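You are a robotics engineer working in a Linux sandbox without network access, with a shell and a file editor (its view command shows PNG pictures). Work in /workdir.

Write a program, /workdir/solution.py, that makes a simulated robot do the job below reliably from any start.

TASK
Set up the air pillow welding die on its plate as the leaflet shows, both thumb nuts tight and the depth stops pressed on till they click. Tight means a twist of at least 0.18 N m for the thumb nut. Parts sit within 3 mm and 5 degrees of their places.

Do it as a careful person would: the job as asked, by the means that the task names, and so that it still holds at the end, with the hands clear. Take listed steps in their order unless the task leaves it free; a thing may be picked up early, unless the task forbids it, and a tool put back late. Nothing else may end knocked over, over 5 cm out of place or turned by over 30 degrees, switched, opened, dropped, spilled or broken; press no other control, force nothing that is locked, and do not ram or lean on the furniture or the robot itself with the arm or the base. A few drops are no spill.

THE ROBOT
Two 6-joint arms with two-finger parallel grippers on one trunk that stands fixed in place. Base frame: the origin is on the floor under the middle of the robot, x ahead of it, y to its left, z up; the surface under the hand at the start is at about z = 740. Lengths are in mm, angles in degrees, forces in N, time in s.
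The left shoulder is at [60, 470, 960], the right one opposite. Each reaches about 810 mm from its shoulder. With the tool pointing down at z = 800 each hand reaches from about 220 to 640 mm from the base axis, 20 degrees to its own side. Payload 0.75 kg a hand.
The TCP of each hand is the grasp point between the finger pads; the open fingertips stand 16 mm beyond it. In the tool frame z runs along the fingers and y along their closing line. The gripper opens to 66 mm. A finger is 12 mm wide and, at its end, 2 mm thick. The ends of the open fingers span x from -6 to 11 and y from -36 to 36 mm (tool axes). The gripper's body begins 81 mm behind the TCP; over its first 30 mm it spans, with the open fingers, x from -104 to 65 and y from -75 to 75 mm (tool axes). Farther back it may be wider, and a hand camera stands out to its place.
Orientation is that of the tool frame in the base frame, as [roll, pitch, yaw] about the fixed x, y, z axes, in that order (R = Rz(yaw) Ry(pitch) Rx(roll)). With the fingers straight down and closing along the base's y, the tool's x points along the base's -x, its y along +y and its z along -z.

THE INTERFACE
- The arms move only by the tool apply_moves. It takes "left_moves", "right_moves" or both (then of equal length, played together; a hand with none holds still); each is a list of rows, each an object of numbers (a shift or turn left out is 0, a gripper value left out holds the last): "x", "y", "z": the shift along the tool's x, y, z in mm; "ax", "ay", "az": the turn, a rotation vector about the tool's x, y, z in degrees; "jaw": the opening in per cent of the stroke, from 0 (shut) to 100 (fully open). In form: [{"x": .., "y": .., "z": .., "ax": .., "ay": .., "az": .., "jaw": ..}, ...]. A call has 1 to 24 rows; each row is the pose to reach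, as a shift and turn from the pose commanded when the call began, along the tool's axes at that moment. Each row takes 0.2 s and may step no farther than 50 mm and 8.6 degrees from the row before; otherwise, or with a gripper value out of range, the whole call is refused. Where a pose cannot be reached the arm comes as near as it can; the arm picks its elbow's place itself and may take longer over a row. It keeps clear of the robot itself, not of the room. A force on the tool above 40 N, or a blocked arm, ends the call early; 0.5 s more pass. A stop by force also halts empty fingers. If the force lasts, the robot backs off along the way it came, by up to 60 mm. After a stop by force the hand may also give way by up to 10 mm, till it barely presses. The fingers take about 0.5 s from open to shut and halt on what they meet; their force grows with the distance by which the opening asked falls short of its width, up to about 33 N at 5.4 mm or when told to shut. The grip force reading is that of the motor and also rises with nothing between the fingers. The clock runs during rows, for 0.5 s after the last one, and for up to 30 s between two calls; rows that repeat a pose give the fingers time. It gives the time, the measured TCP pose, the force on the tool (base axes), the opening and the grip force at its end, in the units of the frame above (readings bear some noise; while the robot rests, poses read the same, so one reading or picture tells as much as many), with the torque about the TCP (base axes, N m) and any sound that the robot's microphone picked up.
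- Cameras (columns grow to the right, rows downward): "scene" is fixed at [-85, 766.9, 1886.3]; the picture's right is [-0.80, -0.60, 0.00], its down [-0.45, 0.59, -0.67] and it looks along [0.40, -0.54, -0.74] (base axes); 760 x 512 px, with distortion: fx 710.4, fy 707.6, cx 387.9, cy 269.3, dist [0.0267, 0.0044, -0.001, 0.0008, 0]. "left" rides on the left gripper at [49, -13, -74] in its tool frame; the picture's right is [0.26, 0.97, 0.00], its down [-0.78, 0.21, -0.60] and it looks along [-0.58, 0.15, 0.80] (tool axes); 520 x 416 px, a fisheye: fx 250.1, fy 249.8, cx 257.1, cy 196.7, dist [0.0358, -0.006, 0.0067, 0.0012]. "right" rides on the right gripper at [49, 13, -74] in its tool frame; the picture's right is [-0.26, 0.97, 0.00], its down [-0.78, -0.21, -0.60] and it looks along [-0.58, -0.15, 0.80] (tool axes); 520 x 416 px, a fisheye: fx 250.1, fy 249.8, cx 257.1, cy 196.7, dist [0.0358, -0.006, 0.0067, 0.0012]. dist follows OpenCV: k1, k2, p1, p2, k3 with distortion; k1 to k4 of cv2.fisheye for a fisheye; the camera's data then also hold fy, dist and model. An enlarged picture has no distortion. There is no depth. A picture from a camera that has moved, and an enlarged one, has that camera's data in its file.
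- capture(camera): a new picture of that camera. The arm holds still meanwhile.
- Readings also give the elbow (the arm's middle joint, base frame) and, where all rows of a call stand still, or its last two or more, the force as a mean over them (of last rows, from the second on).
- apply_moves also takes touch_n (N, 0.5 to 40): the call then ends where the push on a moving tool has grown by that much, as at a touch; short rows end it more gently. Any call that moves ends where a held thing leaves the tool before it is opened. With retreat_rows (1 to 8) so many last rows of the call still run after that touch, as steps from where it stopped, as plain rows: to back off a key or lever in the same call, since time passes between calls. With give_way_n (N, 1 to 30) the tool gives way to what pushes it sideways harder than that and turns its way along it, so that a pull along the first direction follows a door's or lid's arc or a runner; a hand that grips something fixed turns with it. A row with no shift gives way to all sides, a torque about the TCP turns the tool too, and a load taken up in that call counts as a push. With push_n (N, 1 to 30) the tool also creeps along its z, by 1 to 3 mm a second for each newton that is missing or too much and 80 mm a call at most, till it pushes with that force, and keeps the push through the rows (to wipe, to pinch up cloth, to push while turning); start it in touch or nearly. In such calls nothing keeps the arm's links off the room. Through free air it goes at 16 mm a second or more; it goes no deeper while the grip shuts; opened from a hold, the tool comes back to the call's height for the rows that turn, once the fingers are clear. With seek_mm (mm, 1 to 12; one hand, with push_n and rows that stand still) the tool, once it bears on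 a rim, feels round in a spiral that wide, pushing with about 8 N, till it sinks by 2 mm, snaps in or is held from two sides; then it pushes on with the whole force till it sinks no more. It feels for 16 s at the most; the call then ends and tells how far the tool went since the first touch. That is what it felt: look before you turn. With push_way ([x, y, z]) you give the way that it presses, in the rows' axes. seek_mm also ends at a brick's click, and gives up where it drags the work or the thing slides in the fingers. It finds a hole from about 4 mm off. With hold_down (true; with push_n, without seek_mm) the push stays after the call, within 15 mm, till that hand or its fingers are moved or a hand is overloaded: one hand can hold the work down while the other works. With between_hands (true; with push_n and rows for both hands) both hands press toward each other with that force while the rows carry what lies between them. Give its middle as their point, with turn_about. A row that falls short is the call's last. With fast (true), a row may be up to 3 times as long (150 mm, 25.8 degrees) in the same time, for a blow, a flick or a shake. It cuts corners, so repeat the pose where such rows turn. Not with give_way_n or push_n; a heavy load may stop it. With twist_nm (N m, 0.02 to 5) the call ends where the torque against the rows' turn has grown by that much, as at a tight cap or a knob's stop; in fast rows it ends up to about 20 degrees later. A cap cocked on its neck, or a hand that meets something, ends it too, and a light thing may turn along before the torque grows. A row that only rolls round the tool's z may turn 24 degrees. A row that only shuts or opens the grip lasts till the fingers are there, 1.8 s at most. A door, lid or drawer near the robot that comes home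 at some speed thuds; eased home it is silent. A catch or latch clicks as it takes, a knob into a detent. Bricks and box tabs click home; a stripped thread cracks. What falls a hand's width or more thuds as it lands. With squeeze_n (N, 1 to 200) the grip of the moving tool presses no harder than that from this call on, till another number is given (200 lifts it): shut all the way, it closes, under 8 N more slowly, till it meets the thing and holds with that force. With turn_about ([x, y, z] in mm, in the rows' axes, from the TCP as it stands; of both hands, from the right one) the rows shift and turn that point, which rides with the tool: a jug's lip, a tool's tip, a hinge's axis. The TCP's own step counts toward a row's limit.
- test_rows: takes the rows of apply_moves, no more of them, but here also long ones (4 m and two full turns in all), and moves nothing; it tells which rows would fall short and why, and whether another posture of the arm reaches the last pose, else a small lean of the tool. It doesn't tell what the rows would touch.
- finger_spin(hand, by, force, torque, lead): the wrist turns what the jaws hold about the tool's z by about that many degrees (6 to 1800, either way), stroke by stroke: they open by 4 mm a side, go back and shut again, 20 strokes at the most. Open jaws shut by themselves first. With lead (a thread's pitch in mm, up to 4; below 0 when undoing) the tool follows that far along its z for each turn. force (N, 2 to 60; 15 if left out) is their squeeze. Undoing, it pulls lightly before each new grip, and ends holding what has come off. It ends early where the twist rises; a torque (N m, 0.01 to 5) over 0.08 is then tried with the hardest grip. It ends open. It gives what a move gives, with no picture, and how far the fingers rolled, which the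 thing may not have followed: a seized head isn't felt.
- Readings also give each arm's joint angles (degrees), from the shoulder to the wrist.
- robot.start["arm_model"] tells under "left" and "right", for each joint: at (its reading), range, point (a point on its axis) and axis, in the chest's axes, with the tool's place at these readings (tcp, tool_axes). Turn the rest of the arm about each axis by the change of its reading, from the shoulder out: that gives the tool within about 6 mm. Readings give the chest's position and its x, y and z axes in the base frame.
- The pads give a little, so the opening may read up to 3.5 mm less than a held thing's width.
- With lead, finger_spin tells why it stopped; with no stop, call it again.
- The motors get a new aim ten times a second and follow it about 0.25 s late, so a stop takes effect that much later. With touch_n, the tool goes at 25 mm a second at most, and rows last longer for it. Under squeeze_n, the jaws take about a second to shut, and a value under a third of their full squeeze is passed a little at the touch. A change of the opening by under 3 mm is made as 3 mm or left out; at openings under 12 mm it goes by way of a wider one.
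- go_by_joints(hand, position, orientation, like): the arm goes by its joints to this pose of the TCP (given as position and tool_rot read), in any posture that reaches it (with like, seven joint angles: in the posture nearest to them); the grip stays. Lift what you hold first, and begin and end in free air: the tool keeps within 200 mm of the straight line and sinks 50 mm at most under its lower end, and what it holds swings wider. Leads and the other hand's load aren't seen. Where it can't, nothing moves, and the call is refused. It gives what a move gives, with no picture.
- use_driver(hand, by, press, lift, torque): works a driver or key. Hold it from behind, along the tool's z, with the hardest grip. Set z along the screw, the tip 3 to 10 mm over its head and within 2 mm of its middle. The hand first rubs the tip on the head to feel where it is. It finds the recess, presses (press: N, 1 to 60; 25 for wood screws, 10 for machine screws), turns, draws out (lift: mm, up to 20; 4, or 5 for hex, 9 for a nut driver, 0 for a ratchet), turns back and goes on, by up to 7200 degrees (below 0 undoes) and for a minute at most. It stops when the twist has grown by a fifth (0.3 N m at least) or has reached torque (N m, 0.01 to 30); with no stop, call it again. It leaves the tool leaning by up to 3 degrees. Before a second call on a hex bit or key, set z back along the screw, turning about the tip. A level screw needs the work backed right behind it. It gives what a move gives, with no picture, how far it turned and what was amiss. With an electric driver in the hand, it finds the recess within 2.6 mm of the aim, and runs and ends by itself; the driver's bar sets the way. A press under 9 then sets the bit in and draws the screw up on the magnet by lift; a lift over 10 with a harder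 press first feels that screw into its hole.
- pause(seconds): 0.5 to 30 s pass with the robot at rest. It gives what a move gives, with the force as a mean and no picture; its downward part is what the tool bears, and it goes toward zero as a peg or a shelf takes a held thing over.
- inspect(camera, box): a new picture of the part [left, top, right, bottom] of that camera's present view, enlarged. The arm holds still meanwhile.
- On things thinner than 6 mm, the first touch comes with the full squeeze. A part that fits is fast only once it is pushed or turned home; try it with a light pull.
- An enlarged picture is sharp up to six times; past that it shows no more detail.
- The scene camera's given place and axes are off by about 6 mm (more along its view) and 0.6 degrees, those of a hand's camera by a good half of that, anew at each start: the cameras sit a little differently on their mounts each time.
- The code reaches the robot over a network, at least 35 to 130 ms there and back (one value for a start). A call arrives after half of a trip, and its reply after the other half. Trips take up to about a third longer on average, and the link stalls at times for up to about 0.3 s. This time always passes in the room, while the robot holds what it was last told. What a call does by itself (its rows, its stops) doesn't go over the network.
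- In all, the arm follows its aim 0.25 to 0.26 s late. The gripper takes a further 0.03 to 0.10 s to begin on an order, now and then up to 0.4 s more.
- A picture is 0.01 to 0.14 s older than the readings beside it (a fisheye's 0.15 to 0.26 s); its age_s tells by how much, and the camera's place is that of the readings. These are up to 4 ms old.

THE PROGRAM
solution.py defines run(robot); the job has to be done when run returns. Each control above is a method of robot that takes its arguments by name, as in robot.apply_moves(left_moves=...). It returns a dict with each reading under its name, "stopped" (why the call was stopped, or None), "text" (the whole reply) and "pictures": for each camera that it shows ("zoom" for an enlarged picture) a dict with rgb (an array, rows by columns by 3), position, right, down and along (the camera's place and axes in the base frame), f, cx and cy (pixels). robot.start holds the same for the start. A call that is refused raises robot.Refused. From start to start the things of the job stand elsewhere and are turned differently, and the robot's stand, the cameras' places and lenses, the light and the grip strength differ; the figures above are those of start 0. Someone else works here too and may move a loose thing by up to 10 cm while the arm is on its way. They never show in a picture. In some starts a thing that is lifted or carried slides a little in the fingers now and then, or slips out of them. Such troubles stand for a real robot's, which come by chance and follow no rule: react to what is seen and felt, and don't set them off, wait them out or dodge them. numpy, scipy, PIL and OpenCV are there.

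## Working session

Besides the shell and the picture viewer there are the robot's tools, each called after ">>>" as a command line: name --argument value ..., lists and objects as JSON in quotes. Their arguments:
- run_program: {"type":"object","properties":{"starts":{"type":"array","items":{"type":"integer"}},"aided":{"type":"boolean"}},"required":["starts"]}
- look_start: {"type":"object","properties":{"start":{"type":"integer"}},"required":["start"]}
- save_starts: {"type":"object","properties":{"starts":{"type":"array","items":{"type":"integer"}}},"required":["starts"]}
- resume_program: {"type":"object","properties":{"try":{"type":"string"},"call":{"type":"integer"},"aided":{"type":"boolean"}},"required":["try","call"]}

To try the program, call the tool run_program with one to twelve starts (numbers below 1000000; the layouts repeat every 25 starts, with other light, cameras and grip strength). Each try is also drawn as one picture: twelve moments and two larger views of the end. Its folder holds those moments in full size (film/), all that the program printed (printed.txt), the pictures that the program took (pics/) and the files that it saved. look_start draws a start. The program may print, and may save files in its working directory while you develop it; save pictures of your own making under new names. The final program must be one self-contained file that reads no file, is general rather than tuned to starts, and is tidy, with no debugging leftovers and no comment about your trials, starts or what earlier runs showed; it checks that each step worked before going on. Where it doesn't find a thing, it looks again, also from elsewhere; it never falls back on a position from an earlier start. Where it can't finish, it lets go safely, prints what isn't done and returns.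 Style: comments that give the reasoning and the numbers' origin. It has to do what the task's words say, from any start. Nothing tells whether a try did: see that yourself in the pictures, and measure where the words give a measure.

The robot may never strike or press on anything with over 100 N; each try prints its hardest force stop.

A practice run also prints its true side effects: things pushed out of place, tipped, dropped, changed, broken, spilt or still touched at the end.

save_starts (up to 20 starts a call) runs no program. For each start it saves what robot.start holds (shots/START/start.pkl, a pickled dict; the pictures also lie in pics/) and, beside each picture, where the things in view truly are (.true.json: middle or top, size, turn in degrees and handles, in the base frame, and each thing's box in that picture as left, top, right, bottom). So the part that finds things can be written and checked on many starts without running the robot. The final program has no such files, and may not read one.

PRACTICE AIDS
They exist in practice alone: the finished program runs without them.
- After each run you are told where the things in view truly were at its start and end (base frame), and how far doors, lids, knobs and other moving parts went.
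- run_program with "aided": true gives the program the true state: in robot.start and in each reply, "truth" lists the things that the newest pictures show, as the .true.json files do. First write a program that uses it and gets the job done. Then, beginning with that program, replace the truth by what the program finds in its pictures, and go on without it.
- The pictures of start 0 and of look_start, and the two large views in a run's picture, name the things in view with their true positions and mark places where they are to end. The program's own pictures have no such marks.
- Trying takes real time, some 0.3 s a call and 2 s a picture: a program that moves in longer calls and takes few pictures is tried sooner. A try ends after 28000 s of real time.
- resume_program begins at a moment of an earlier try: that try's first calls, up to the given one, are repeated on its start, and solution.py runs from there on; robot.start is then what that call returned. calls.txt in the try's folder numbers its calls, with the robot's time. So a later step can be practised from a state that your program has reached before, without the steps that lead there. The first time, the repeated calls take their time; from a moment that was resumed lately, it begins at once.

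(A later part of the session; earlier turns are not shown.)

```bash
cd /workdir && cat src/job1.py src/job2.py
```

```text
# ---------------------------------------------------------------- finding things
CELL = 2.0


def clear_of_fingers(view):
    mask = np.ones(view.rgb.shape[:2], np.uint8)
    for pieces, T in view.fingers:
        for p in pieces:
            a, b = p.points[p.edges[:, 0]], p.points[p.edges[:, 1]]
            uv = view.project(move(T, np.vstack([a + (b - a) * k for k in np.linspace(0, 1, 6)])))
            cv2.fillConvexPoly(mask, cv2.convexHull(uv.astype(np.int32)), 0)
    return cv2.erode(mask, np.ones((7, 7)))


def votes(views, P):
    """For each material, in how many views each of the points P shows it."""
    total = {}
    for view in views:
        uv = view.project(P).astype(np.float32)
        sample = lambda image: cv2.remap(image.astype(np.float32), uv[..., 0], uv[..., 1], cv2.INTER_LINEAR)
        weight = view.inside(uv) * sample(clear_of_fingers(view)) * (np.linalg.norm(P - view.pose[:3, 3], axis=-1) < 480)
        like = likeness(view.rgb * view.gain)
        like['green'] *= view.rgb[..., 1] * view.gain[1] > 0.45  # the robot's black parts mirror the mat dimly
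        for name, image in like.items():
            total[name] = total.get(name, 0) + weight * sample(image)
    return total


def best_views(views, point, count=3):
    """The views that show a point nearest and clear of the fingers."""
    def worth(view):
        uv = view.project(point + np.array([[0, 0, 0], [12, 0, 0], [-12, 0, 0], [0, 12, 0], [0, -12, 0], [0, 0, 20]]))
        uv = uv[view.inside(uv, 8)].astype(int)
        return clear_of_fingers(view)[uv[:, 1], uv[:, 0]].sum() / np.linalg.norm(point - view.pose[:3, 3])
    return sorted(views, key=worth, reverse=True)[:count]


def resting(kind, down):
    """A part's pose when it lies on its own direction `down`, with the middle of its footprint at the origin."""
    axis = np.cross(down, [0, 0, -1]) + [1e-9, 0, 0]
    R = rotm(np.degrees(np.arccos(-unit(np.array(down))[2])) * unit(axis))
    P = CLOUDS[kind] @ R.T
    return pose(R, -np.r_[(P.min(0) + P.max(0))[:2] / 2, P[:, 2].min()])


# The faces of each part's hull that it can come to lie on when it topples.
TOPPLED = {kind: [resting(kind, down) for down in faces] for kind, faces in {
    'corner': [(-1, 0, 0), (0, -1, 0), (26, 0, 5), (0, 26, 5), (-26, -26, 23), (0, 0, 1)],
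    'long': [(0, 26, 5)], 'short': [(0, 26, 5)], 'bar': [(0, 1, 0)],
    'ring': [(1, 0, 0)], 'button': [(1, 0, 0)], 'nut': [(1, 0, 0)], 'stop': [(1, 0, 0), (0, 0, 1)]}.items()}


def upright(T):
    return T[2, 2] > 0.8


def spun(kind, T, angle):
    """A part's pose after a turn about the vertical through its middle."""
    middle = move(T, CLOUDS[kind].mean(0))
    return pose(rz(angle), middle) @ pose(p=-middle) @ T


class Part:
    """A loose part, with how well it matched the pictures."""
    def __init__(self, kind, T, share=1.0, count=0):
        self.kind, self.T, self.share, self.count = kind, T, share, count


class Blob:
    """Neighbouring cells over a floor that show one colour from all sides."""
    def __init__(self, colour, cells, floor):
        (x, y), (a, b), angle = cv2.minAreaRect(cells.astype(np.float32))
        self.colour, self.middle = colour, np.array([x, y, floor])
        self.length, self.angle = max(a, b), angle + 90 * (b > a)

    def guesses(self, kinds, toppled):
        """Kinds, rests and poses that could make this blob."""
        for kind in (k for k in kinds if SHAPES[k][0].colour == self.colour):
            for rest, span in [(np.eye(4), LIKE_AFTER.get(kind, 1))] + [(rest, 360) for rest in TOPPLED[kind]] * toppled:
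                length = np.ptp(move(rest, CLOUDS[kind])[:, :2], axis=0).max()
                if 0.6 * length - 6 < self.length < 1.3 * length + 25:
                    for turn in range(0, span, 45 if length < 60 else 180):
                        yield kind, rest, pose(rz(self.angle + turn), self.middle)

    def identify(self, views, kinds, others, toppled=False):
        """The part that explains most of the outline seen here, and explains it best."""
        best = Part(None, None, 0.0)
        for kind, rest, T in self.guesses(kinds, toppled):
            fit = fit_pose(views, [(SHAPES[kind], rest)], T, looseness(T), others, (10, 5, 3, 2))
            if fit.count > 15 and fit.count * fit.share ** 2 > best.count * best.share ** 2:
                best = Part(kind, fit.T @ rest, fit.share, fit.count)
        return best


def looseness(T):
    """How far a part may be from a pose guessed for it: the mat holds it level, the plate's pins and pockets don't."""
    return [8, 8, 0.7, 0.3, 0.3, 12] if T[2, 3] < TABLE + 5 else [8, 8, 3, 5, 5, 12]


# ---------------------------------------------------------------- planning
class Relief:
    """The height of all that stands on the table, also widened by some safety margins."""
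    CORNER, SIZE = np.array([100.0, -700.0]), (450, 700)

    def __init__(self, bodies, clutter=None):
        top = np.full(self.SIZE, TABLE, np.float32) if clutter is None else clutter.copy()
        for kind, T in bodies:
            P = move(T, CLOUDS[kind])
            np.maximum.at(top, self.cells(P), P[:, 2].astype(np.float32))
        self.top = {r: cv2.dilate(top, cv2.getStructuringElement(cv2.MORPH_ELLIPSE, (r + 1, r + 1))) for r in (2, 6, 12, 24)}

    @classmethod
    def cells(cls, P):
        return tuple(np.clip(np.rint((P[..., :2] - cls.CORNER) / CELL).astype(int), 0, np.array(cls.SIZE) - 1).T)

    @classmethod
    def grid(cls):
        return np.stack(np.meshgrid(*map(np.arange, cls.SIZE), indexing='ij'), -1) * CELL + cls.CORNER

    def gap(self, P, margin):
        return (P[:, 2] - self.top[margin][self.cells(P)]).min()


def hand_points(width):
    shift = {s: np.array([0, s * width / 2, 0]) for s in (-1, 1)}
    return (np.vstack([FINGER_CLOUD[s] + shift[s] for s in shift]),
            np.vstack([ROOT_CLOUD[s] + shift[s] for s in shift] + [BODY_CLOUD]))


class Hold:
    """A way to hold a part: the tip's pose in the part's frame, the width there and what it costs extra."""
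    def __init__(self, T, width, extra=0.0):
        self.T, self.width, self.extra = T, width, extra
        self.tilt = round(np.degrees(np.arctan2(T[0, 2], -T[2, 2])))  # dev


def holds(height, width, tilts, azimuth=0):
    return [Hold(pose(tool(azimuth, tilt), (0, 0, height + abs(tilt) / 15)), width) for tilt in tilts]


def holds_for_lying(kind):
    """Across a round part at any slant, and, only to bring it nearer, over its two ends."""
    radius, _, length = CLOUDS[kind].max(0)
    slants = (50, 70, 90, 110, 130, 140, -40, -50, -70, -90, -110, -130)
    return ([Hold(pose(tool(0, slant), (0, 0, length / 2 + 1)) @ pose(p=(0, 0, 2.5)), 2 * radius) for slant in slants]
            + [Hold(inv(TOPPLED[kind][0]) @ hold.T, length, 1) for hold in holds(radius - 3.5, 0, (0, 24, -24, 44, 50), 90)])


HOVER = 55  # a part this high clears the others, which are 34 mm high at most, by 21 mm
TILTS = (0, 8, -8, 16, -16, 24, -24, 32, -32, 38, 44, 50, 53)  # beyond these the hand's body would meet the table
# The fingertips reach well down a part, so that it may slide a little and still be held.
HOLDS = {
    'corner': [Hold(pose(tool(a, t), (1.4, 1.4, 19)), 6, abs(t) / 16) for a in (135, -45) for t in TILTS[:7]],
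    'long': holds(14, 6, TILTS), 'short': holds(14, 6, TILTS), 'bar': holds(3, 20, TILTS), 'nut': holds(3, 25, TILTS),
    'ring': holds(7, 30, TILTS), 'button': holds(7, 18, TILTS) + holds(12, 18, TILTS[-2:]),
    'stop': holds(7, 18, TILTS) + holds(11, 18, TILTS[-2:]),
}
LYING_HOLDS = {kind: holds_for_lying(kind) for kind in HOLDS if kind not in LIKE_AFTER}
# The shut fingertips, 10 mm wide, with their lower edge on a ridge.
PRESSES = [Hold(pose(tool(0, t), (0, 0, 0)) @ pose(p=(-5 * np.sign(t), 0, 0)), 0) for t in TILTS]


def like_turns(kind, T):
    """The turns after which a part at T looks as before. Lying, a tube is also the same end for end."""
    if abs(T[2, 2]) > 0.8:
        return np.array([pose(rz(a)) for a in range(0, 360, LIKE_AFTER.get(kind, 10))])
    ends = [np.eye(4)] + [pose(rx(180), (0, 0, CLOUDS[kind][:, 2].max()))] * (kind != 'stop')
    return np.array([end @ pose(rz(a)) for end in ends for a in (0, 180)])


class Step:
    """A part's pose over its seat: tipped by `angle` towards `way`, about the point `pivot` mm along that way,
    which is shifted along it and raised. The hand pushes along the way and downward with so many newtons."""
    def __init__(self, way, pivot, angle, shift, height, along=0.0, down=0.0):
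        way = unit(np.r_[way[:2], 0.0])
        self.T = pose(rotm(angle * np.cross([0, 0, 1], way)), (pivot + shift) * way + [0, 0, height]) @ pose(p=-pivot * way)
        self.angle, self.force = angle, along * way - [0, 0, down]


PIN_TOP = {'ring': 10, 'button': 12, 'stop': 12, 'bar': 21, 'nut': 11}  # over the seat


def way_in(kind, hand, seat):
    """The stages by which a part goes onto its seat. Each is a list of steps, the first of which is in free air.

    Pockets and holes are square-edged and only 0.6 to 1 mm wider than what goes in, which is less than the
    arms can hit. So a part comes in tipped and some 2.5 mm off, dips its low edge in, is pushed up against the
    wall or pin and then set level. It is tipped towards the shoulder, since that saves reach.
    """
    inward = move(inv(seat), SHOULDER[hand])
    across = np.array([0, np.sign(inward[1])])
    stage = lambda way, pivot, *steps: [Step(way, pivot, *step) for step in steps]
    level = (4, 0.5, 1.5, 3, 4), (0, 0.3, 0, 1.5, 5)
    if kind == 'corner':
        return [stage((1, 1), 24, (10, -3.2, 12), (10, -3.2, 3.5, 0, 1.5), (10, 0.5, 3, 4, 1.5), *level)]
    if kind in ('long', 'short'):  # lengthwise first, to get between the corners' walls
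        half = CLOUDS[kind][:, 0].max()
        pitch = np.degrees(5.5 / half)
        return [stage((1, 0), half, (pitch, -3.5, 38), (pitch, -3.5, 29.5), (pitch, 1, 29.5, 2), (0, 1, 27, 1, 2), (0, 0, 19)),
                stage(across, 8, (12, -2.5, 12), (12, -2.5, 5, 0, 1.5), (12, 0.5, 4.5, 4, 1.5), *level)]
    top = PIN_TOP[kind]
    on = (15, 2.3, top + 3), (15, 2.3, top - 0.5, 0, 1.5), (15, 0, top - 2, -2.5, 1.5), (5, 0, top - 3, -1.5, 2.5)
    if kind == 'bar':  # between the long rules, onto the stud, then from one side of the stud to the other over the two pins
        return [stage(across, 0, (15, 2.3, 31), *on, (0, 0, 14, -0.5, 1), (0, 0.5, 10, 2), (0, 0.5, 8, 2, 2), (0, -0.5, 7, -3, 2), (0, 0, 0, 0, 4))]
    return [stage(inward, 0, *on, (0, 0, top - 4, -0.5, 3), *[(0, 0, 0, 0, 3)] * (kind in ('ring', 'button')))]


class Place:
    """Where a part belongs in the plate's frame, and how the part lies there once it is in."""
    def __init__(self, kind, x, y, z, yaw=0):
        self.kind, self.T, self.seat = kind, pose(rz(yaw), (x, y, z)), None
        self.done = False


def leaflet():
    """The places in the leaflet's order."""
    return ([Place('corner', 66 * i, 121 * j, 10, yaw) for i, j, yaw in ((1, 1, 0), (-1, 1, 90), (-1, -1, 180), (1, -1, -90))]
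            + [Place('long', 75 * s, 0, 10, -90 * s) for s in (1, -1)]
            + [Place('short', 0, 130 * s, 10, 90 - 90 * s) for s in (1, -1)]
            + [Place('ring', -26, 99, 18)]
            + [Place('button', x, 0, 18) for x in (0, 42, -42)]
            + [Place('bar', 0, y, 18) for y in (55, -55)]
            + [Place('nut', 0, y, 28) for y in (55, -55)]
            + [Place('stop', 50 * s, 156 * s, 18) for s in (1, -1)])


def strain(q):
    """How awkward postures are: a straight elbow or wrist, or a joint near its end."""
    _, shoulder, elbow, roll, pitch, spin = np.moveaxis(q, -1, 0)
    over = lambda x: np.maximum(x, 0)
    fine = (shoulder < 69.2) & (elbow > 32) & (elbow < 170) & (pitch > 9) & (pitch < 120) & (abs(roll) < 165) & (abs(spin) < 165)
    return np.where(fine, over(shoulder - 65) + over(50 - elbow) / 12 + over(25 - pitch) / 8 + over(abs(spin) - 145) / 10
                    + abs(roll) / 60, np.inf)


class Way:
    """A cost, and the pose of a part at which a grip has it; with a skew, the jaws first turn it by so much to that pose."""
    def __init__(self, cost=np.inf, T=None, skew=0):
        self.cost, self.T, self.skew = cost, T, skew


def cheapest(options):
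    return min(options, key=lambda option: option.cost, default=Way())


def opening(hold, skew):
    """The opening to come with: 7 mm to spare on each side, and more for a part that lies askew between the fingers."""
    return min(hold.width + 14 + 0.8 * abs(skew), 66)


class Planner:
    """Rates grips, each a hand and a hold, on a part among the other things."""
    def __init__(self, cal, relief, kind):
        self.cal, self.relief, self.kind = cal, relief, kind

    def effort(self, hand, hold, poses):
        """What a hold costs, obstacles aside, in each like turn of a part at each of a stack of poses."""
        tips = poses[:, None] @ (like_turns(self.kind, poses[0]) @ hold.T)
        return strain(self.cal.joints(hand, tips)) + np.where(tips[..., 2, 2] < -0.55, 6 * (1 - tips[..., 2, 2] ** 2), np.inf) + hold.extra

    def crowding(self, hand, tip, width):
        """What it costs to be close to other things, or to be at the end of reach just above."""
        tips, body = (move(tip, P) for P in hand_points(width))
        if self.relief.gap(tips, 2) < 0.5 or self.relief.gap(body, 6) < 6:
            return np.inf
        return (1.0 * (self.relief.gap(tips, 6) < 0.5) + 0.3 * (self.relief.gap(tips, 12) < 0.5)
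                + 1.0 * (self.relief.gap(body, 12) < 14) + 0.1 * strain(self.cal.joints(hand, lifted(tip, HOVER))))

    def rate(self, hand, hold, poses, width):
        """The best like turn for a hold in which a part goes through some poses; the way has the first of them."""
        best, efforts = Way(), self.effort(hand, hold, np.array(poses)).mean(0)
        for effort, turn in sorted(zip(efforts, like_turns(self.kind, poses[0])), key=lambda pair: pair[0]):
            if effort >= best.cost:
                break
            cost = effort + max(self.crowding(hand, T @ turn @ hold.T, width) for T in poses)
            best = cheapest([best, Way(cost, poses[0] @ turn)])
        return best

    def ways(self, grips, rate):
        return {grip: way for grip in grips for way in [rate(*grip)] if way.cost < np.inf}

    def at(self, grips, T, skew=0):
        return self.ways(grips, lambda hand, hold: self.rate(hand, hold, [T], opening(hold, skew)))

    def takes(self, grips, T):
        """Ways to take a part. One that is hard to get at is taken askew, as the jaws turn it when they shut."""
        best = {}
        for skew in (0, 15, -15, 30, -30):
            turned = spun(self.kind, T, skew)
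            if skew == 0 or cheapest(best.values()).cost > 7 and self.relief.gap(move(turned, CLOUDS[self.kind]), 2) > -2:
                for grip, way in self.at(grips, turned, skew).items():
                    best[grip] = cheapest([best.get(grip, Way()), Way(way.cost + abs(skew) / 8, way.T, skew)])
        return best

    def seats(self, grips, T):
        """Ways to put a part on a seat, which it enters tipped."""
        tipped = {hand: T @ max(way_in(self.kind, hand, T)[-1][::-1], key=lambda step: step.angle).T for hand in SIDE}
        return self.ways(grips, lambda hand, hold: self.rate(hand, hold, [T, tipped[hand]], hold.width + 7))

    def anywhere(self, grips, spots, near):
        """Ways to set a part down on whichever spot is best, not far from a point."""
        def rate(hand, hold):
            far = np.linalg.norm(spots[:, :3, 3] - near, axis=1) / 300
            order = np.argsort(far + self.effort(hand, hold, spots).min(1))[:8]
            return cheapest(Way(way.cost + far[i], way.T) for i in order for way in [self.rate(hand, hold, [spots[i]], hold.width + 14)])
        return self.ways(grips if len(spots) else [], rate)

    def least(self, ways, spots):
        """For each spot, a lower bound of the cost of a carry between there and one of the ways."""
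        return np.min([way.cost + self.effort(*grip, spots).min(1) for grip, way in ways.items()], axis=0)

    def tippings(self, T):
        """Ways to tip a toppled part back onto its base: the fingertips press on its ridge and draw that over.

        Their pose is on the ridge, with x along it; the way to draw comes with them.
        """
        P, side = move(T, CLOUDS[self.kind]), -T[:2, 2] if T[2, 2] > -0.9 else T[:2, 0]
        side = unit(np.r_[side, 0])
        top = P[P[:, 2] > P[:, 2].max() - 0.6]
        ridge = top[top @ side > (top @ side).max() - 0.6]
        start = pose(rz(np.degrees(np.arctan2(side[1], side[0])) - 90), (ridge.min(0) + ridge.max(0)) / 2 - 1.2 * side)
        height = np.ptp(P[:, 2])
        end = pose(p=height * (1.2 * side - [0, 0, 0.6])) @ start
        planner = Planner(self.cal, self.relief, 'bar')
        grips = [(hand, hold) for hand in SIDE for hold in PRESSES]
        return planner.ways(grips, lambda hand, hold: planner.rate(hand, hold, [start, end], 4)), side, height


class Carry:
    """A grip with its ways at the start and at the end."""
    def __init__(self, grip, take, put):
        (self.hand, self.hold), self.take, self.end, self.cost = grip, take, put.T, take.cost + put.cost


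def best_carry(takes, puts):
    return cheapest(Carry(grip, takes[grip], puts[grip]) for grip in takes if grip in puts)
```

```bash
cd /workdir && cat src/job3.py
```

```text
# ---------------------------------------------------------------- the bench
def alone(kind):
    return [(SHAPES[kind], np.eye(4))]


def stand(hand, x, y, z, azimuth=0, tilt=0):
    """A pose given for the left hand, mirrored for the right one."""
    return pose(tool(azimuth * SIDE[hand], tilt), (x, y * SIDE[hand], z))


def raised(hand, T, height):
    """A tip pose that is higher, and as much nearer to the shoulder as the arm's length calls for."""
    T, inward = lifted(T, height), unit(np.r_[(SHOULDER[hand] - T[:3, 3])[:2], 0])
    while reach(hand, T @ inv(TIP)) > 590:
        T = pose(p=5 * inward) @ T
    return T


NOTHING, NO_FORCE = np.zeros((0, 3)), np.zeros(3)
PARK = (280, 480, 960)
# Stands from which a hand's camera sees the middle of the table, its near edge, and that hand's side of it.
FAR_LOOKS = [(350, 150, 950), (440, 250, 950), (500, 130, 860, -45), (480, 140, 880, -130), (520, 40, 880, -60, 25)]
NEAR_LOOKS = [(380, 130, 860, -60), (330, 100, 860, -150), (280, 60, 880)]
SIDE_LOOKS = [(560, 270, 950), (680, 330, 900, -20, 30), (600, 430, 930, 0, 15), (470, 440, 950), (330, 430, 950),
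              (300, 280, 950, 20)]
# The colours that rule out a part of a colour. Brass mirrors light, so pale does not rule it out.
RIVALS = {'brass': ('green', 'blue', 'red'), 'blue': ('green', 'red'), 'red': ('green', 'blue'),
          'pale': ('green', 'blue', 'red', 'brass')}


class Bench:
    """What stands where, and how the arms get about without touching it."""
    def __init__(self, robot):
        self.rig = Rig(robot)
        self.cal, self.arms = self.rig.cal, self.rig.arms
        self.loose, self.places = [], leaflet()
        self.clutter = self.free = self.home = None

    def bodies(self, skip=None, plate=True):
        return ([(p.kind, p.T) for p in self.loose if p is not skip]
                + [(p.kind, self.cal.plate() @ p.seat) for p in self.places if p.seat is not None and p is not skip]
                + [('plate', self.cal.plate())] * plate)

    def shapes(self, point, skip=None, plate=True):
        """The bodies that may hide something around a point."""
        return [(SHAPES[kind], T) for kind, T in self.bodies(skip, plate) if np.linalg.norm(T[:3, 3] - point) < 300]

    def relief(self, skip=None):
        return Relief(self.bodies(skip), self.clutter)

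    def missing(self):
        """The kinds of which fewer are known than the leaflet still calls for."""
        return [kind for kind in HOLDS if sum(p.kind == kind for p in self.loose)
                < sum(p.kind == kind and p.seat is None for p in self.places)]

    def park(self, but=None):
        for hand, arm in self.arms.items():
            if arm is not but and np.linalg.norm(arm.tip[:3, 3] - stand(hand, *PARK)[:3, 3]) > 30:
                self.follow(arm, stand(hand, *PARK))

    def travel(self, arm, T):
        self.park(but=arm)
        self.follow(arm, T)

    def follow(self, arm, T):
        """Goes to T by the joints, over higher waypoints where the straight way would come too low."""
        relief, here = self.relief(), arm.tip
        points = np.vstack([*hand_points(arm.width), arm.load.points() if arm.load else NOTHING])[::3]

        def clear(a, b):
            qa, qb = arm.joints_for(a), arm.joints_for(b)
            between = np.linspace(qa, qb, int(np.abs(qb - qa).max() / 1.5) + 3)[1:-1]
            return min(relief.gap(move(self.cal.tip(arm.hand, q), points), 12) for q in between) > 12

        for up, down in ((0, 0), (0, 25), (25, 0), (25, 25), (50, 50), (90, 90), (140, 140)):
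            stops = [here] + [raised(arm.hand, here, up)] * (up > 0) + [raised(arm.hand, T, down)] * (down > 0) + [T]
            if clear(stops[up > 0], stops[-1 - (down > 0)]):
                break
        for stop in stops[1:]:
            if (arm.glide([(stop, NO_FORCE)], 25) if arm.load else arm.go(stop))['stopped']:
                raise Trouble('an arm was stopped on its way')

    def hover_over(self, point, sides, height):
        """Brings an open hand over a point, from so many sides in turn; yields its arm each time."""
        relief, points, options = self.relief(), np.vstack(hand_points(66)), []
        for hand in SIDE:
            for azimuth in range(0, 360, 20):
                for tilt in (0, 15, 30, 45):
                    T = pose(tool(azimuth, tilt), point) @ pose(p=(0, 0, -height / np.cos(np.radians(tilt))))
                    cost = strain(self.cal.joints(hand, T)) + tilt / 30
                    if cost < np.inf and relief.gap(move(T, points), 12) > 10:
                        options.append((cost, azimuth, self.arms[hand], T))
        for _ in range(sides):
            if options:
                _, azimuth, arm, T = min(options, key=lambda option: option[0])
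                options = [option for option in options if abs(wrap(option[1] - azimuth)) > 70]
                self.travel(arm, T)
                arm.jaws(66)
                yield arm

    def see_plate(self, views, held=()):
        fit = self.rig.see_plate(views, alone('plate'), self.shapes(self.cal.plate()[:3, 3], plate=False) + list(held))
        note('plate', share=fit.share, count=fit.count, x=self.cal.x.copy())  # dev
        return fit.share > 0.5 and fit.count > 40

    def find_plate(self, view):
        """Searches a picture for a pale rectangle of the plate's size with mat around it."""
        P = np.dstack([Relief.grid()[::3, ::3], np.full((150, 234), TABLE + 16)])
        seen, scores = votes([view], P), []
        offsets = np.stack(np.meshgrid(*[np.arange(-38, 39) * 3 * CELL] * 2, indexing='ij'), -1)
        for yaw in self.cal.x[32] + np.arange(-90, 90, 4):
            out = (np.abs(offsets @ rz(yaw)[:2, :2]) - [100, 172]).max(-1)
            score = sum(cv2.filter2D(image, -1, mask / mask.sum(), borderType=cv2.BORDER_CONSTANT) for image, mask in (
                (seen['pale'] + seen['brass'] - seen['green'], (out < 0) & (out > -40)),
                (seen['green'] - seen['pale'], (out > 0) & (out < 25))))
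            scores.append((score.max(), *P[np.unravel_index(score.argmax(), score.shape)][:2], yaw))
        before = self.cal.x.copy(), self.cal.P.copy()
        self.cal.x[30:] = max(scores)[1:]
        self.cal.P[30:], self.cal.P[:, 30:] = 0, 0
        self.cal.loosen_plate(20, 5)
        if self.see_plate([view]):
            return True
        self.cal.x, self.cal.P = before
        return False

    def orient_plate(self, views):
        """Only the dark boss tells the plate's ends apart."""
        seen = votes(views, move(self.cal.plate(), np.array([[[-26, 99, 24], [26, -99, 24]]])))
        boss = (seen['dark'] - seen['pale'])[0]
        self.cal.x[32] = wrap(self.cal.x[32] + 180 * (boss[0] < boss[1]))

    def calibrate_cameras(self):
        for hand, arm in self.arms.items():
            arm.go(stand(hand, *PARK))
        for arm in self.arms.values():
            arm.jaws(66)
            self.rig.see_fingers(arm.look())
            arm.jaws(20)
            self.rig.see_fingers(arm.look(arm.tip[:3, 3], 60))
            arm.jaws(66)

    def survey(self):
        """Looks at the plate, which also calibrates the arms, and then over all the table."""
        first, views, found = self.home is None, [], False
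        near = not first and self.cal.plate()[0, 3] < 450
        self.park()
        self.cal.loosen_plate(3, 1)
        for hand, arm in self.arms.items():
            arm.jaws(66)
            for look in NEAR_LOOKS * (not first) + FAR_LOOKS + SIDE_LOOKS:
                arm.go(stand(hand, *look))
                views.append(arm.look())
                if look in (NEAR_LOOKS if near else FAR_LOOKS) or not found:
                    found |= self.see_plate(views[-1:]) or not found and self.find_plate(views[-1])
            arm.go(stand(hand, *PARK))
        if not found:
            raise Trouble('the plate is not to be seen')
        views = [self.rig.place(view) for view in views]
        if first:
            self.orient_plate(views)
            self.home = self.cal.plate()
        self.scan(views, first)

    def measure(self, part, views):
        """Fits a known part anew; False if it is not there."""
        frame = pose(p=np.r_[part.T[:2, 3], move(part.T, CLOUDS[part.kind])[:, 2].min()])
        rest = inv(frame) @ part.T
        fit = fit_pose(views, [(SHAPES[part.kind], rest)], frame, looseness(frame), self.shapes(frame[:3, 3], part), (16, 8, 4, 2))
        note('spot', kind=part.kind, T0=part.T, T=fit.T @ rest, share=fit.share, count=fit.count)  # dev
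        if fit.share < 0.5 or fit.count < 16:
            return False
        part.T = fit.T @ rest
        return True

    def scan(self, views, first, whole=True):
        """Finds the loose parts, the bare mat and the clutter: a spot is taken if no view shows mat there."""
        self.loose = [part for part in self.loose if not whole or self.measure(part, best_views(views, part.T[:3, 3]))]
        P = np.dstack([Relief.grid(), np.full(Relief.SIZE, TABLE + 4)])
        x, y, _ = np.moveaxis(move(inv(self.cal.plate()), P), -1, 0)
        on_plate = (abs(x) < 104) & (abs(y) < 176)
        P[on_plate, 2] += 18
        seen, doubtful = votes(views, P), []
        label = on_plate & (x < -78) & (abs(y) < 95)  # the yellow label on the plate's rim looks like brass
        within = (P[..., 0] > 200) & (np.min([np.linalg.norm(P - s, axis=-1) for s in SHOULDER.values()], axis=0) < 840)
        unknown = (Relief(self.bodies(plate=False)).top[6] < TABLE + 1) & ~label & within & (abs(P[..., 1]) < 660)
        for colour, rivals in RIVALS.items():
            against = sum(seen[rival] for rival in rivals) + seen['pale'] * on_plate
            mask = (seen[colour] > 1.2) & (against < 0.25 * seen[colour]) & unknown
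            mask = cv2.morphologyEx(mask.astype(np.uint8), cv2.MORPH_CLOSE, np.ones((3, 3)))
            blobs, number = cv2.connectedComponents(cv2.morphologyEx(mask, cv2.MORPH_OPEN, np.ones((3, 3))))
            for cells in (P[number == i] for i in range(1, blobs)):
                if 15 < len(cells) < 2500:
                    blob = Blob(colour, cells[:, :2], np.median(cells[:, 2]) - 4)
                    part = blob.identify(best_views(views, blob.middle), HOLDS if first else self.missing(), self.shapes(blob.middle))
                    note('blob', colour=colour, at=blob.middle, n=len(cells), found=(part.kind, part.share, part.count))  # dev
                    if first and part.share > 0.55:
                        self.loose.append(part)
                    else:
                        doubtful.append((part.share, blob))
        if whole:
            self.map_clutter(seen, P)
        for _, blob in sorted(doubtful, key=lambda entry: -entry[0]):
            if any(blob.guesses(self.missing(), True)):
                close = [arm.look() for arm in self.hover_over(blob.middle, 3, 75)]
                part = blob.identify(close + best_views(views, blob.middle, 3 - len(close)), self.missing(), self.shapes(blob.middle), True)
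                note('close', colour=blob.colour, at=blob.middle, looks=len(close), found=(part.kind, part.share, part.count), T=part.T)  # dev
                self.loose += [part] * (part.share > 0.5)
        if whole:
            self.map_clutter(seen, P)

    def map_clutter(self, seen, P):
        self.free = (seen['green'] > 0.5) | (Relief(self.bodies()).top[24] > TABLE + 1)
        other = (sum(seen.values()) > 0.8) & ~self.free & (P[..., 0] > 320) & (np.abs(P[..., 1]) < 560)
        inward = cv2.distanceTransform(cv2.morphologyEx(other.astype(np.uint8), cv2.MORPH_OPEN, np.ones((3, 3))), cv2.DIST_L2, 3)
        # An unknown thing is taken to be as high as a part at its edge, and to rise inward as the leaflet does.
        self.clutter = (TABLE + np.minimum(34 * (inward > 0) + 2.5 * CELL * inward, 300)).astype(np.float32)
        self.clutter[(P[..., 0] < 135) & (abs(P[..., 1]) < 250)] = TABLE + 400  # the robot's own trunk
```

```bash
cd /workdir && cat src/job4.py
```

```text
# ---------------------------------------------------------------- handling
WORK = pose(p=(360, 0, TABLE))  # the plate's place while it is built on: both hands can stand upright over it here
MASS = {'corner': 0.13, 'long': 0.5, 'short': 0.23, 'ring': 0.07, 'button': 0.04, 'bar': 0.08, 'nut': 0.01, 'stop': 0.01}
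TUNE = [4, 1.7, 1.0]  # dev
NUT_START, PITCH = 7, 1.25  # a nut drops 4 mm onto its M8 stud and has the other 7 mm to be screwed
# How far a part may be from where it is expected in the fingers (mm, degrees): when they have just shut on it,
# and after a carry, in which it may have slid down.
TAKEN, CARRIED = [1.5, 0.6, 0.6, 0.8, 0.8, 3.0], [0.5, 0.4, 3.0, 1.2, 2.0, 1.5]


class Load:
    """A part in the fingers, with its pose in the tip frame."""
    def __init__(self, arm, kind, hold, T):
        self.arm, self.kind, self.hold, self.mass = arm, kind, hold, MASS[kind]
        self.T = self.taken = T
        corners = np.array([CLOUDS[kind].min(0), CLOUDS[kind].max(0)]) * [0.65, 0, 0]
        self.ends = corners if kind in ('long', 'short', 'bar') else np.zeros((1, 3))

    def shape(self):
        return [(SHAPES[self.kind], self.arm.tip @ self.T)]

    def tip_for(self, T):
        return T @ inv(self.T)

    def points(self):
        return move(self.T, CLOUDS[self.kind][::8])

    def look(self):
        return [self.arm.look(), self.arm.look(move(self.arm.tip @ self.T, np.array([0, 0, 8])), 60)]


class Handler(Bench):
    """Takes parts, sets them down and puts them on the plate."""
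    def take(self, part, carry):
        arm, hold, skew = self.arms[carry.hand], carry.hold, carry.take.skew
        part.T = spun(part.kind, carry.take.T, -skew)
        self.travel(arm, lifted(carry.take.T @ hold.T, HOVER))
        arm.jaws(max(opening(hold, skew), 40))
        there = self.measure(part, [arm.look()])
        self.loose.remove(part)
        if not there:
            raise Trouble(f'a {part.kind} is not where it was')
        part.T = spun(part.kind, part.T, skew)
        tip = part.T @ hold.T
        arm.jaws(opening(hold, skew))
        arm.go(lifted(tip, 24))
        arm.step(lifted(tip, 18))
        arm.settle(lifted(tip, 18), 2.0, 3.0)
        arm.step(tip)
        arm.settle(tip, 1.2, 1.2, tries=4)
        note('grasp', miss=arm.miss(tip), T=part.T, tip=arm.tip)  # dev
        held = inv(arm.tip) @ part.T
        held[1, 3] = inv(hold.T)[1, 3]  # the jaws centre the part between them
        arm.jaws(0)
        note('shut', width=arm.width, held=held, tip=arm.tip)  # dev
        if abs(arm.width - hold.width + 0.8) > 3:
            hold.extra += 0.5
            raise Trouble(f'the fingers have missed a {part.kind}')
        load = Load(arm, part.kind, hold, held)
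        self.see_load(load, load.look(), TAKEN)
        arm.load, load.taken = load, load.T
        arm.glide([(lifted(tip, HOVER), NO_FORCE)], 15)
        return load

    def see_load(self, load, views, sigma=CARRIED):
        """Measures how the part lies in the fingers."""
        tip = views[0].tip
        if load.kind in ('long', 'short'):  # seen end on, a rule shows neither its height nor its lean
            sigma = np.minimum(sigma, [9, 9, 0.3, 0.3, 9, 9])
        fit_from = lambda T, start=None: fit_pose(views, alone(load.kind), T, sigma, self.shapes(tip[:3, 3]), (10, 5, 3, 2), start)
        fit = fit_from(tip @ load.taken, tip @ load.T)
        if fit.share < 0.6:  # it may have slid farther than one fit can follow
            slid = [fit_from(tip @ load.taken @ pose(p=(0, 0, -slide))) for slide in (3, 6, 9)]
            fit = max([fit] + [other for other in slid if other.share > fit.share + 0.1], key=lambda f: f.share)
        note('load', kind=load.kind, d=twist(inv(tip @ load.taken) @ fit.T), share=fit.share, count=fit.count, cov=fit.cov, width=load.arm.width)  # dev
        if fit.share < 0.25 or fit.count < 15:
            raise Trouble(f'a {load.kind} lies askew in the fingers')
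        load.T = inv(tip) @ fit.T

    def release(self, arm):
        arm.load = None
        arm.go(arm.tip)  # takes the strain off the joints, or the hand would spring aside as it opens
        arm.jaws(max(arm.width + 7, 13))
        tip = arm.tip
        arm.step(raised(arm.hand, tip, 14))
        arm.go(raised(arm.hand, tip, HOVER))

    def set_down(self, load, T):
        arm, tip = load.arm, load.tip_for(T)
        self.travel(arm, lifted(tip, HOVER))
        arm.glide([(lifted(tip, 12), NO_FORCE)], 15)
        arm.glide([(tip, np.array([0, 0, -2]))])
        self.loose.append(Part(load.kind, pose(p=np.r_[(arm.tip - tip)[:2, 3], 0]) @ T))
        self.release(arm)

    def tip_up(self, part, tipping):
        """Tips a toppled part back onto its base. Pressing keeps it from sliding, so that drawing on its ridge turns it."""
        arm = self.arms[tipping.hand]
        self.travel(arm, lifted(tipping.take.T @ tipping.hold.T, HOVER))
        arm.jaws(50)
        before, there = part.T, self.measure(part, [arm.look()])
        self.loose.remove(part)
        if not there:
            raise Trouble(f'a {part.kind} is not where it was')
        correction = part.T @ inv(before)
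        tip, side, height = correction @ tipping.take.T @ tipping.hold.T, correction[:3, :3] @ tipping.side, tipping.height
        arm.jaws(0)
        arm.go(lifted(tip, 14))
        arm.settle(lifted(tip, 5), 0.7, 1.5)
        # The draw has to outweigh the part's weight, 13 mm behind the edge that it turns on, and the press, 4 mm behind.
        weight = 9.81 * MASS[part.kind]
        press = TUNE[0] + TUNE[1] * weight
        draw = TUNE[2] * (13 * weight + 4 * press) / height
        arc = lambda angle: pose(p=height * (np.sin(np.radians(angle)) * side - [0, 0, 1 - np.cos(np.radians(angle))])) @ tip
        arm.glide([(tip, np.array([0, 0, -press]))], 3)
        note('ridge', d=(arm.tip - tip)[:3, 3] @ side, z=(arm.tip - tip)[2, 3], press=press, draw=draw, tilt=tipping.hold.tilt)  # dev
        arm.glide([(arc(angle), drawn * draw * side - [0, 0, pressed * press])
                   for angle, drawn, pressed in ((15, 1, 1), (40, 0.6, 0.7), (65, 0.2, 0.3))], 3)
        note('ridge', d=(arm.tip - tip)[:3, 3] @ side, z=(arm.tip - tip)[2, 3])  # dev
        clear = pose(p=0.6 * height * side) @ arc(65)
        arm.glide([(clear, NO_FORCE), (raised(arm.hand, pose(p=8 * side) @ clear, 60), NO_FORCE)], 8)

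    def lower(self, load, seat, stages, turn):
        """Takes a part through the stages; returns how far it stays above the end of the last one that it came to."""
        arm, ends = load.arm, move(load.T, load.ends)
        for first, *steps in stages:
            tip = load.tip_for(seat @ first.T @ turn)
            if arm.miss(tip)[1] > 5:
                arm.glide([(tip, NO_FORCE)])
            arm.settle(tip, 1.2, 2, ends, tries=8)
            note('lined', d=twist(inv(tip @ load.T) @ arm.tip @ load.T))  # dev
            stops = [(load.tip_for(seat @ step.T @ turn), seat[:3, :3] @ step.force) for step in steps]
            arm.glide(stops)
            high = arm.miss(stops[-1][0], ends)[1]
            note('lower', kind=load.kind, p=twist(inv(seat) @ arm.tip @ load.T @ inv(turn)), high=high, force=self.rig.reading[arm.hand + '_wrist_force'])  # dev
            if high > 5:
                break
        return high

    def put_on(self, load, place, end):
        """Puts a part on its place, in the one of its like turns that the pose `end` has, and lets go of it."""
        arm, seat = load.arm, lambda: self.cal.plate() @ place.T
        turn, stages = inv(seat()) @ end, way_in(place.kind, arm.hand, seat())
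        start = lambda: lifted(load.tip_for(seat() @ stages[0][0].T @ turn), 2)
        self.travel(arm, lifted(load.tip_for(end), HOVER))
        arm.rest()
        if not self.see_plate([arm.look()], load.shape()):
            raise Trouble('the plate is not where it was')
        for _ in range(4):
            arm.go(start())
            arm.rest()
            views = load.look()
            self.see_plate(views, load.shape())
            self.see_load(load, views)
            # A part that has missed stands 8 mm too high or more; a nut or a stop, which is not pushed home yet, 4 mm.
            if self.lower(load, seat(), stages, turn) < (2.5 if place.kind in ('nut', 'stop') else 5):
                place.seat = lifted(place.T, NUT_START * (place.kind == 'nut')) @ turn
                return self.release(arm)
            self.cal.loosen_plate(1, 0.3)
            rise = (start() @ load.T - arm.tip @ load.T)[2, 3]
            arm.glide([(arm.tip, NO_FORCE), (lifted(arm.tip, rise), NO_FORCE)], 8)
        load.hold.extra += 0.5
        raise Trouble(f'a {place.kind} does not go in')

    def misfit(self, arm, place):
        """How far the part on a place is from its seat, as the hand over it sees it; None if it is not there."""
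        seat = lambda: self.cal.plate() @ place.seat
        views = [arm.look(), arm.look(move(seat(), np.array([0, 0, 12])), 70)]
        self.see_plate(views)
        fit = fit_pose(views, alone(place.kind), seat(), [2, 2, 2, 2, 2, 3], self.shapes(seat()[:3, 3], place), (8, 4, 2, 2))
        note('seat', kind=place.kind, error=twist(inv(seat()) @ fit.T), share=fit.share, count=fit.count)  # dev
        return twist(inv(seat()) @ fit.T) if fit.share > 0.35 and fit.count > 20 else None

    def is_seated(self, arm, place):
        """Looks at a place from where the hand is and, if that leaves a doubt, from two more sides."""
        # The channel's walls mirror a rule, which then seems up to 4.5 mm too high; one that has missed is 8 mm too high.
        limits = [2.5, 2.5, 6, 7, 7, 5] if place.kind in ('corner', 'long', 'short') else [2.5, 2.5, 2.5, 4.5, 4.5, 180]
        arm.jaws(50)
        for arm in chain([arm], self.hover_over((self.cal.plate() @ place.seat)[:3, 3], 2, 70)):
            error = self.misfit(arm, place)
            if error is not None and (np.abs(error) < limits).all():
                return True
        return False

    def hand_for(self, place):
        return self.arms['left' if (self.cal.plate() @ place.T)[1, 3] > 0 else 'right']

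    def over_nut(self, arm, place, height, spin, aside=0.0):
        """The tip's pose round a nut at that height, with the wrist turned to `spin` and its axis `aside` mm off the stud."""
        q = arm.joints_for(lifted(self.cal.plate() @ place.T, height + 4.5) @ pose(tool(0, 0), (-TIP[0, 3], 0, 0)))
        return self.cal.tip(arm.hand, np.r_[q[:5], spin]) @ pose(p=(-aside, 0, 0))

    def grip_nut(self, arm, place, height, aside):
        arm.settle(self.over_nut(arm, place, height, arm.q[5], aside), 1.8, 2, tries=5)
        arm.jaws(0)
        if abs(arm.width - 24.5) > 3:
            raise Trouble('the fingers have missed a nut')

    def screw_down(self, place):
        """Runs a nut down its stud, stroke by stroke of the wrist, until it resists, and then tries how tight it is."""
        arm = self.hand_for(place)
        back = 160 * SIDE[arm.hand]
        self.travel(arm, self.over_nut(arm, place, HOVER, back))
        arm.jaws(38)
        error = self.misfit(arm, place)
        if error is None:
            place.seat = None
            raise Trouble('a nut is no longer on its stud')
        height = np.clip(place.seat[2, 3] - place.T[2, 3] + error[2], 0, NUT_START)
        arm.go(self.over_nut(arm, place, height + 18, back))
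        arm.settle(self.over_nut(arm, place, height + 14, back), 2, 3)
        for _ in range(12):
            self.grip_nut(arm, place, height, 1)
            aim, before = arm.aim, arm.q[5]
            stopped = arm.roll(-back, twist_nm=0.15)['stopped']
            height = max(height - PITCH * abs(arm.q[5] - before) / 360, 0)
            place.seat = lifted(place.T, height)
            note('stroke', stopped=stopped, q=arm.q[5], height=height, m=self.rig.reading[arm.hand + '_moment'][2], w=arm.width)  # dev
            if stopped:
                arm.send(np.r_[aim[:5], arm.q[5]])  # a stop drops the aim that bears the arm's weight
            arm.jaws(38)
            if stopped and self.twist_taken(arm, place, height) > 0.24:  # a third more than asked, for the reading's noise
                arm.go(lifted(arm.tip, HOVER))
                seat, place.seat = place.seat, place.T
                if self.is_seated(arm, place):
                    return
                place.seat = seat
                raise Trouble('a nut is stuck above its bar')
            arm.roll(back)
        raise Trouble('a nut does not get tight')

    def twist_taken(self, arm, place, height):
        """The twist that a nut stands, less the wrist's own friction; it is tried with up to 0.3 N m."""
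        turn_on = lambda: arm.roll(arm.aim[5] - 4 * SIDE[arm.hand])[arm.hand + '_moment'][2]
        arm.roll(60 * SIDE[arm.hand])
        friction = np.mean([turn_on() for _ in range(4)][1:])
        self.grip_nut(arm, place, height, TIP[0, 3])
        felt = [turn_on() - friction]
        while len(felt) < 9 and (len(felt) < 2 or min(felt[-2:]) < 0.3):
            felt.append(turn_on() - friction)
        note('tighten', friction=friction, felt=felt, w=arm.width)  # dev
        arm.roll(arm.q[5])
        arm.jaws(38)
        return sorted(felt)[-2]

    def press_home(self, place):
        """Presses on a stop with the shut fingertips, harder and harder, until it is heard to snap in."""
        arm = self.hand_for(place)
        top = lambda azimuth: pose(tool(azimuth, 0), move(self.cal.plate() @ place.T, np.array([0, 0, 25])))
        azimuth = min(range(0, 360, 15), key=lambda a: strain(self.cal.joints(arm.hand, top(a))) + abs(wrap(a - self.bearing(arm, place))) / 90)
        self.travel(arm, lifted(top(azimuth), 30))
        arm.jaws(50)
        self.see_plate([arm.look()])
        tip = top(azimuth)
        arm.jaws(0)
        arm.go(lifted(tip, 8))
        arm.settle(lifted(tip, 5), 1.2, 2)
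        stopped = arm.glide([(tip, np.array([0, 0, -8]))])['stopped']
        there = abs(arm.miss(tip)[1]) < 5  # a pale stop hardly shows on the pale plate, but the fingertips feel it
        for force in range(12, 49 * there, 4):
            if stopped or self.rig.clicked or arm.miss(tip)[1] < -8:  # lower than that, the tips have slid off
                break
            stopped = arm.glide([(arm.tip, np.array([0, 0, -force]))], 8)['stopped']
            note('press', force=force, d=(arm.tip - tip)[:3, 3], f=self.rig.reading[arm.hand + '_wrist_force'], heard=self.rig.clicked)  # dev
        arm.glide([(arm.tip, NO_FORCE), (lifted(tip, 30), NO_FORCE)], 8)
        if not there:
            place.seat = None
            raise Trouble('a stop is not on its pin')
        if not self.rig.clicked:
            raise Trouble('a stop has not clicked')

    def bearing(self, arm, place):
        x, y, _ = (self.cal.plate() @ place.T)[:3, 3] - SHOULDER[arm.hand]
        return np.degrees(np.arctan2(y, x))
```

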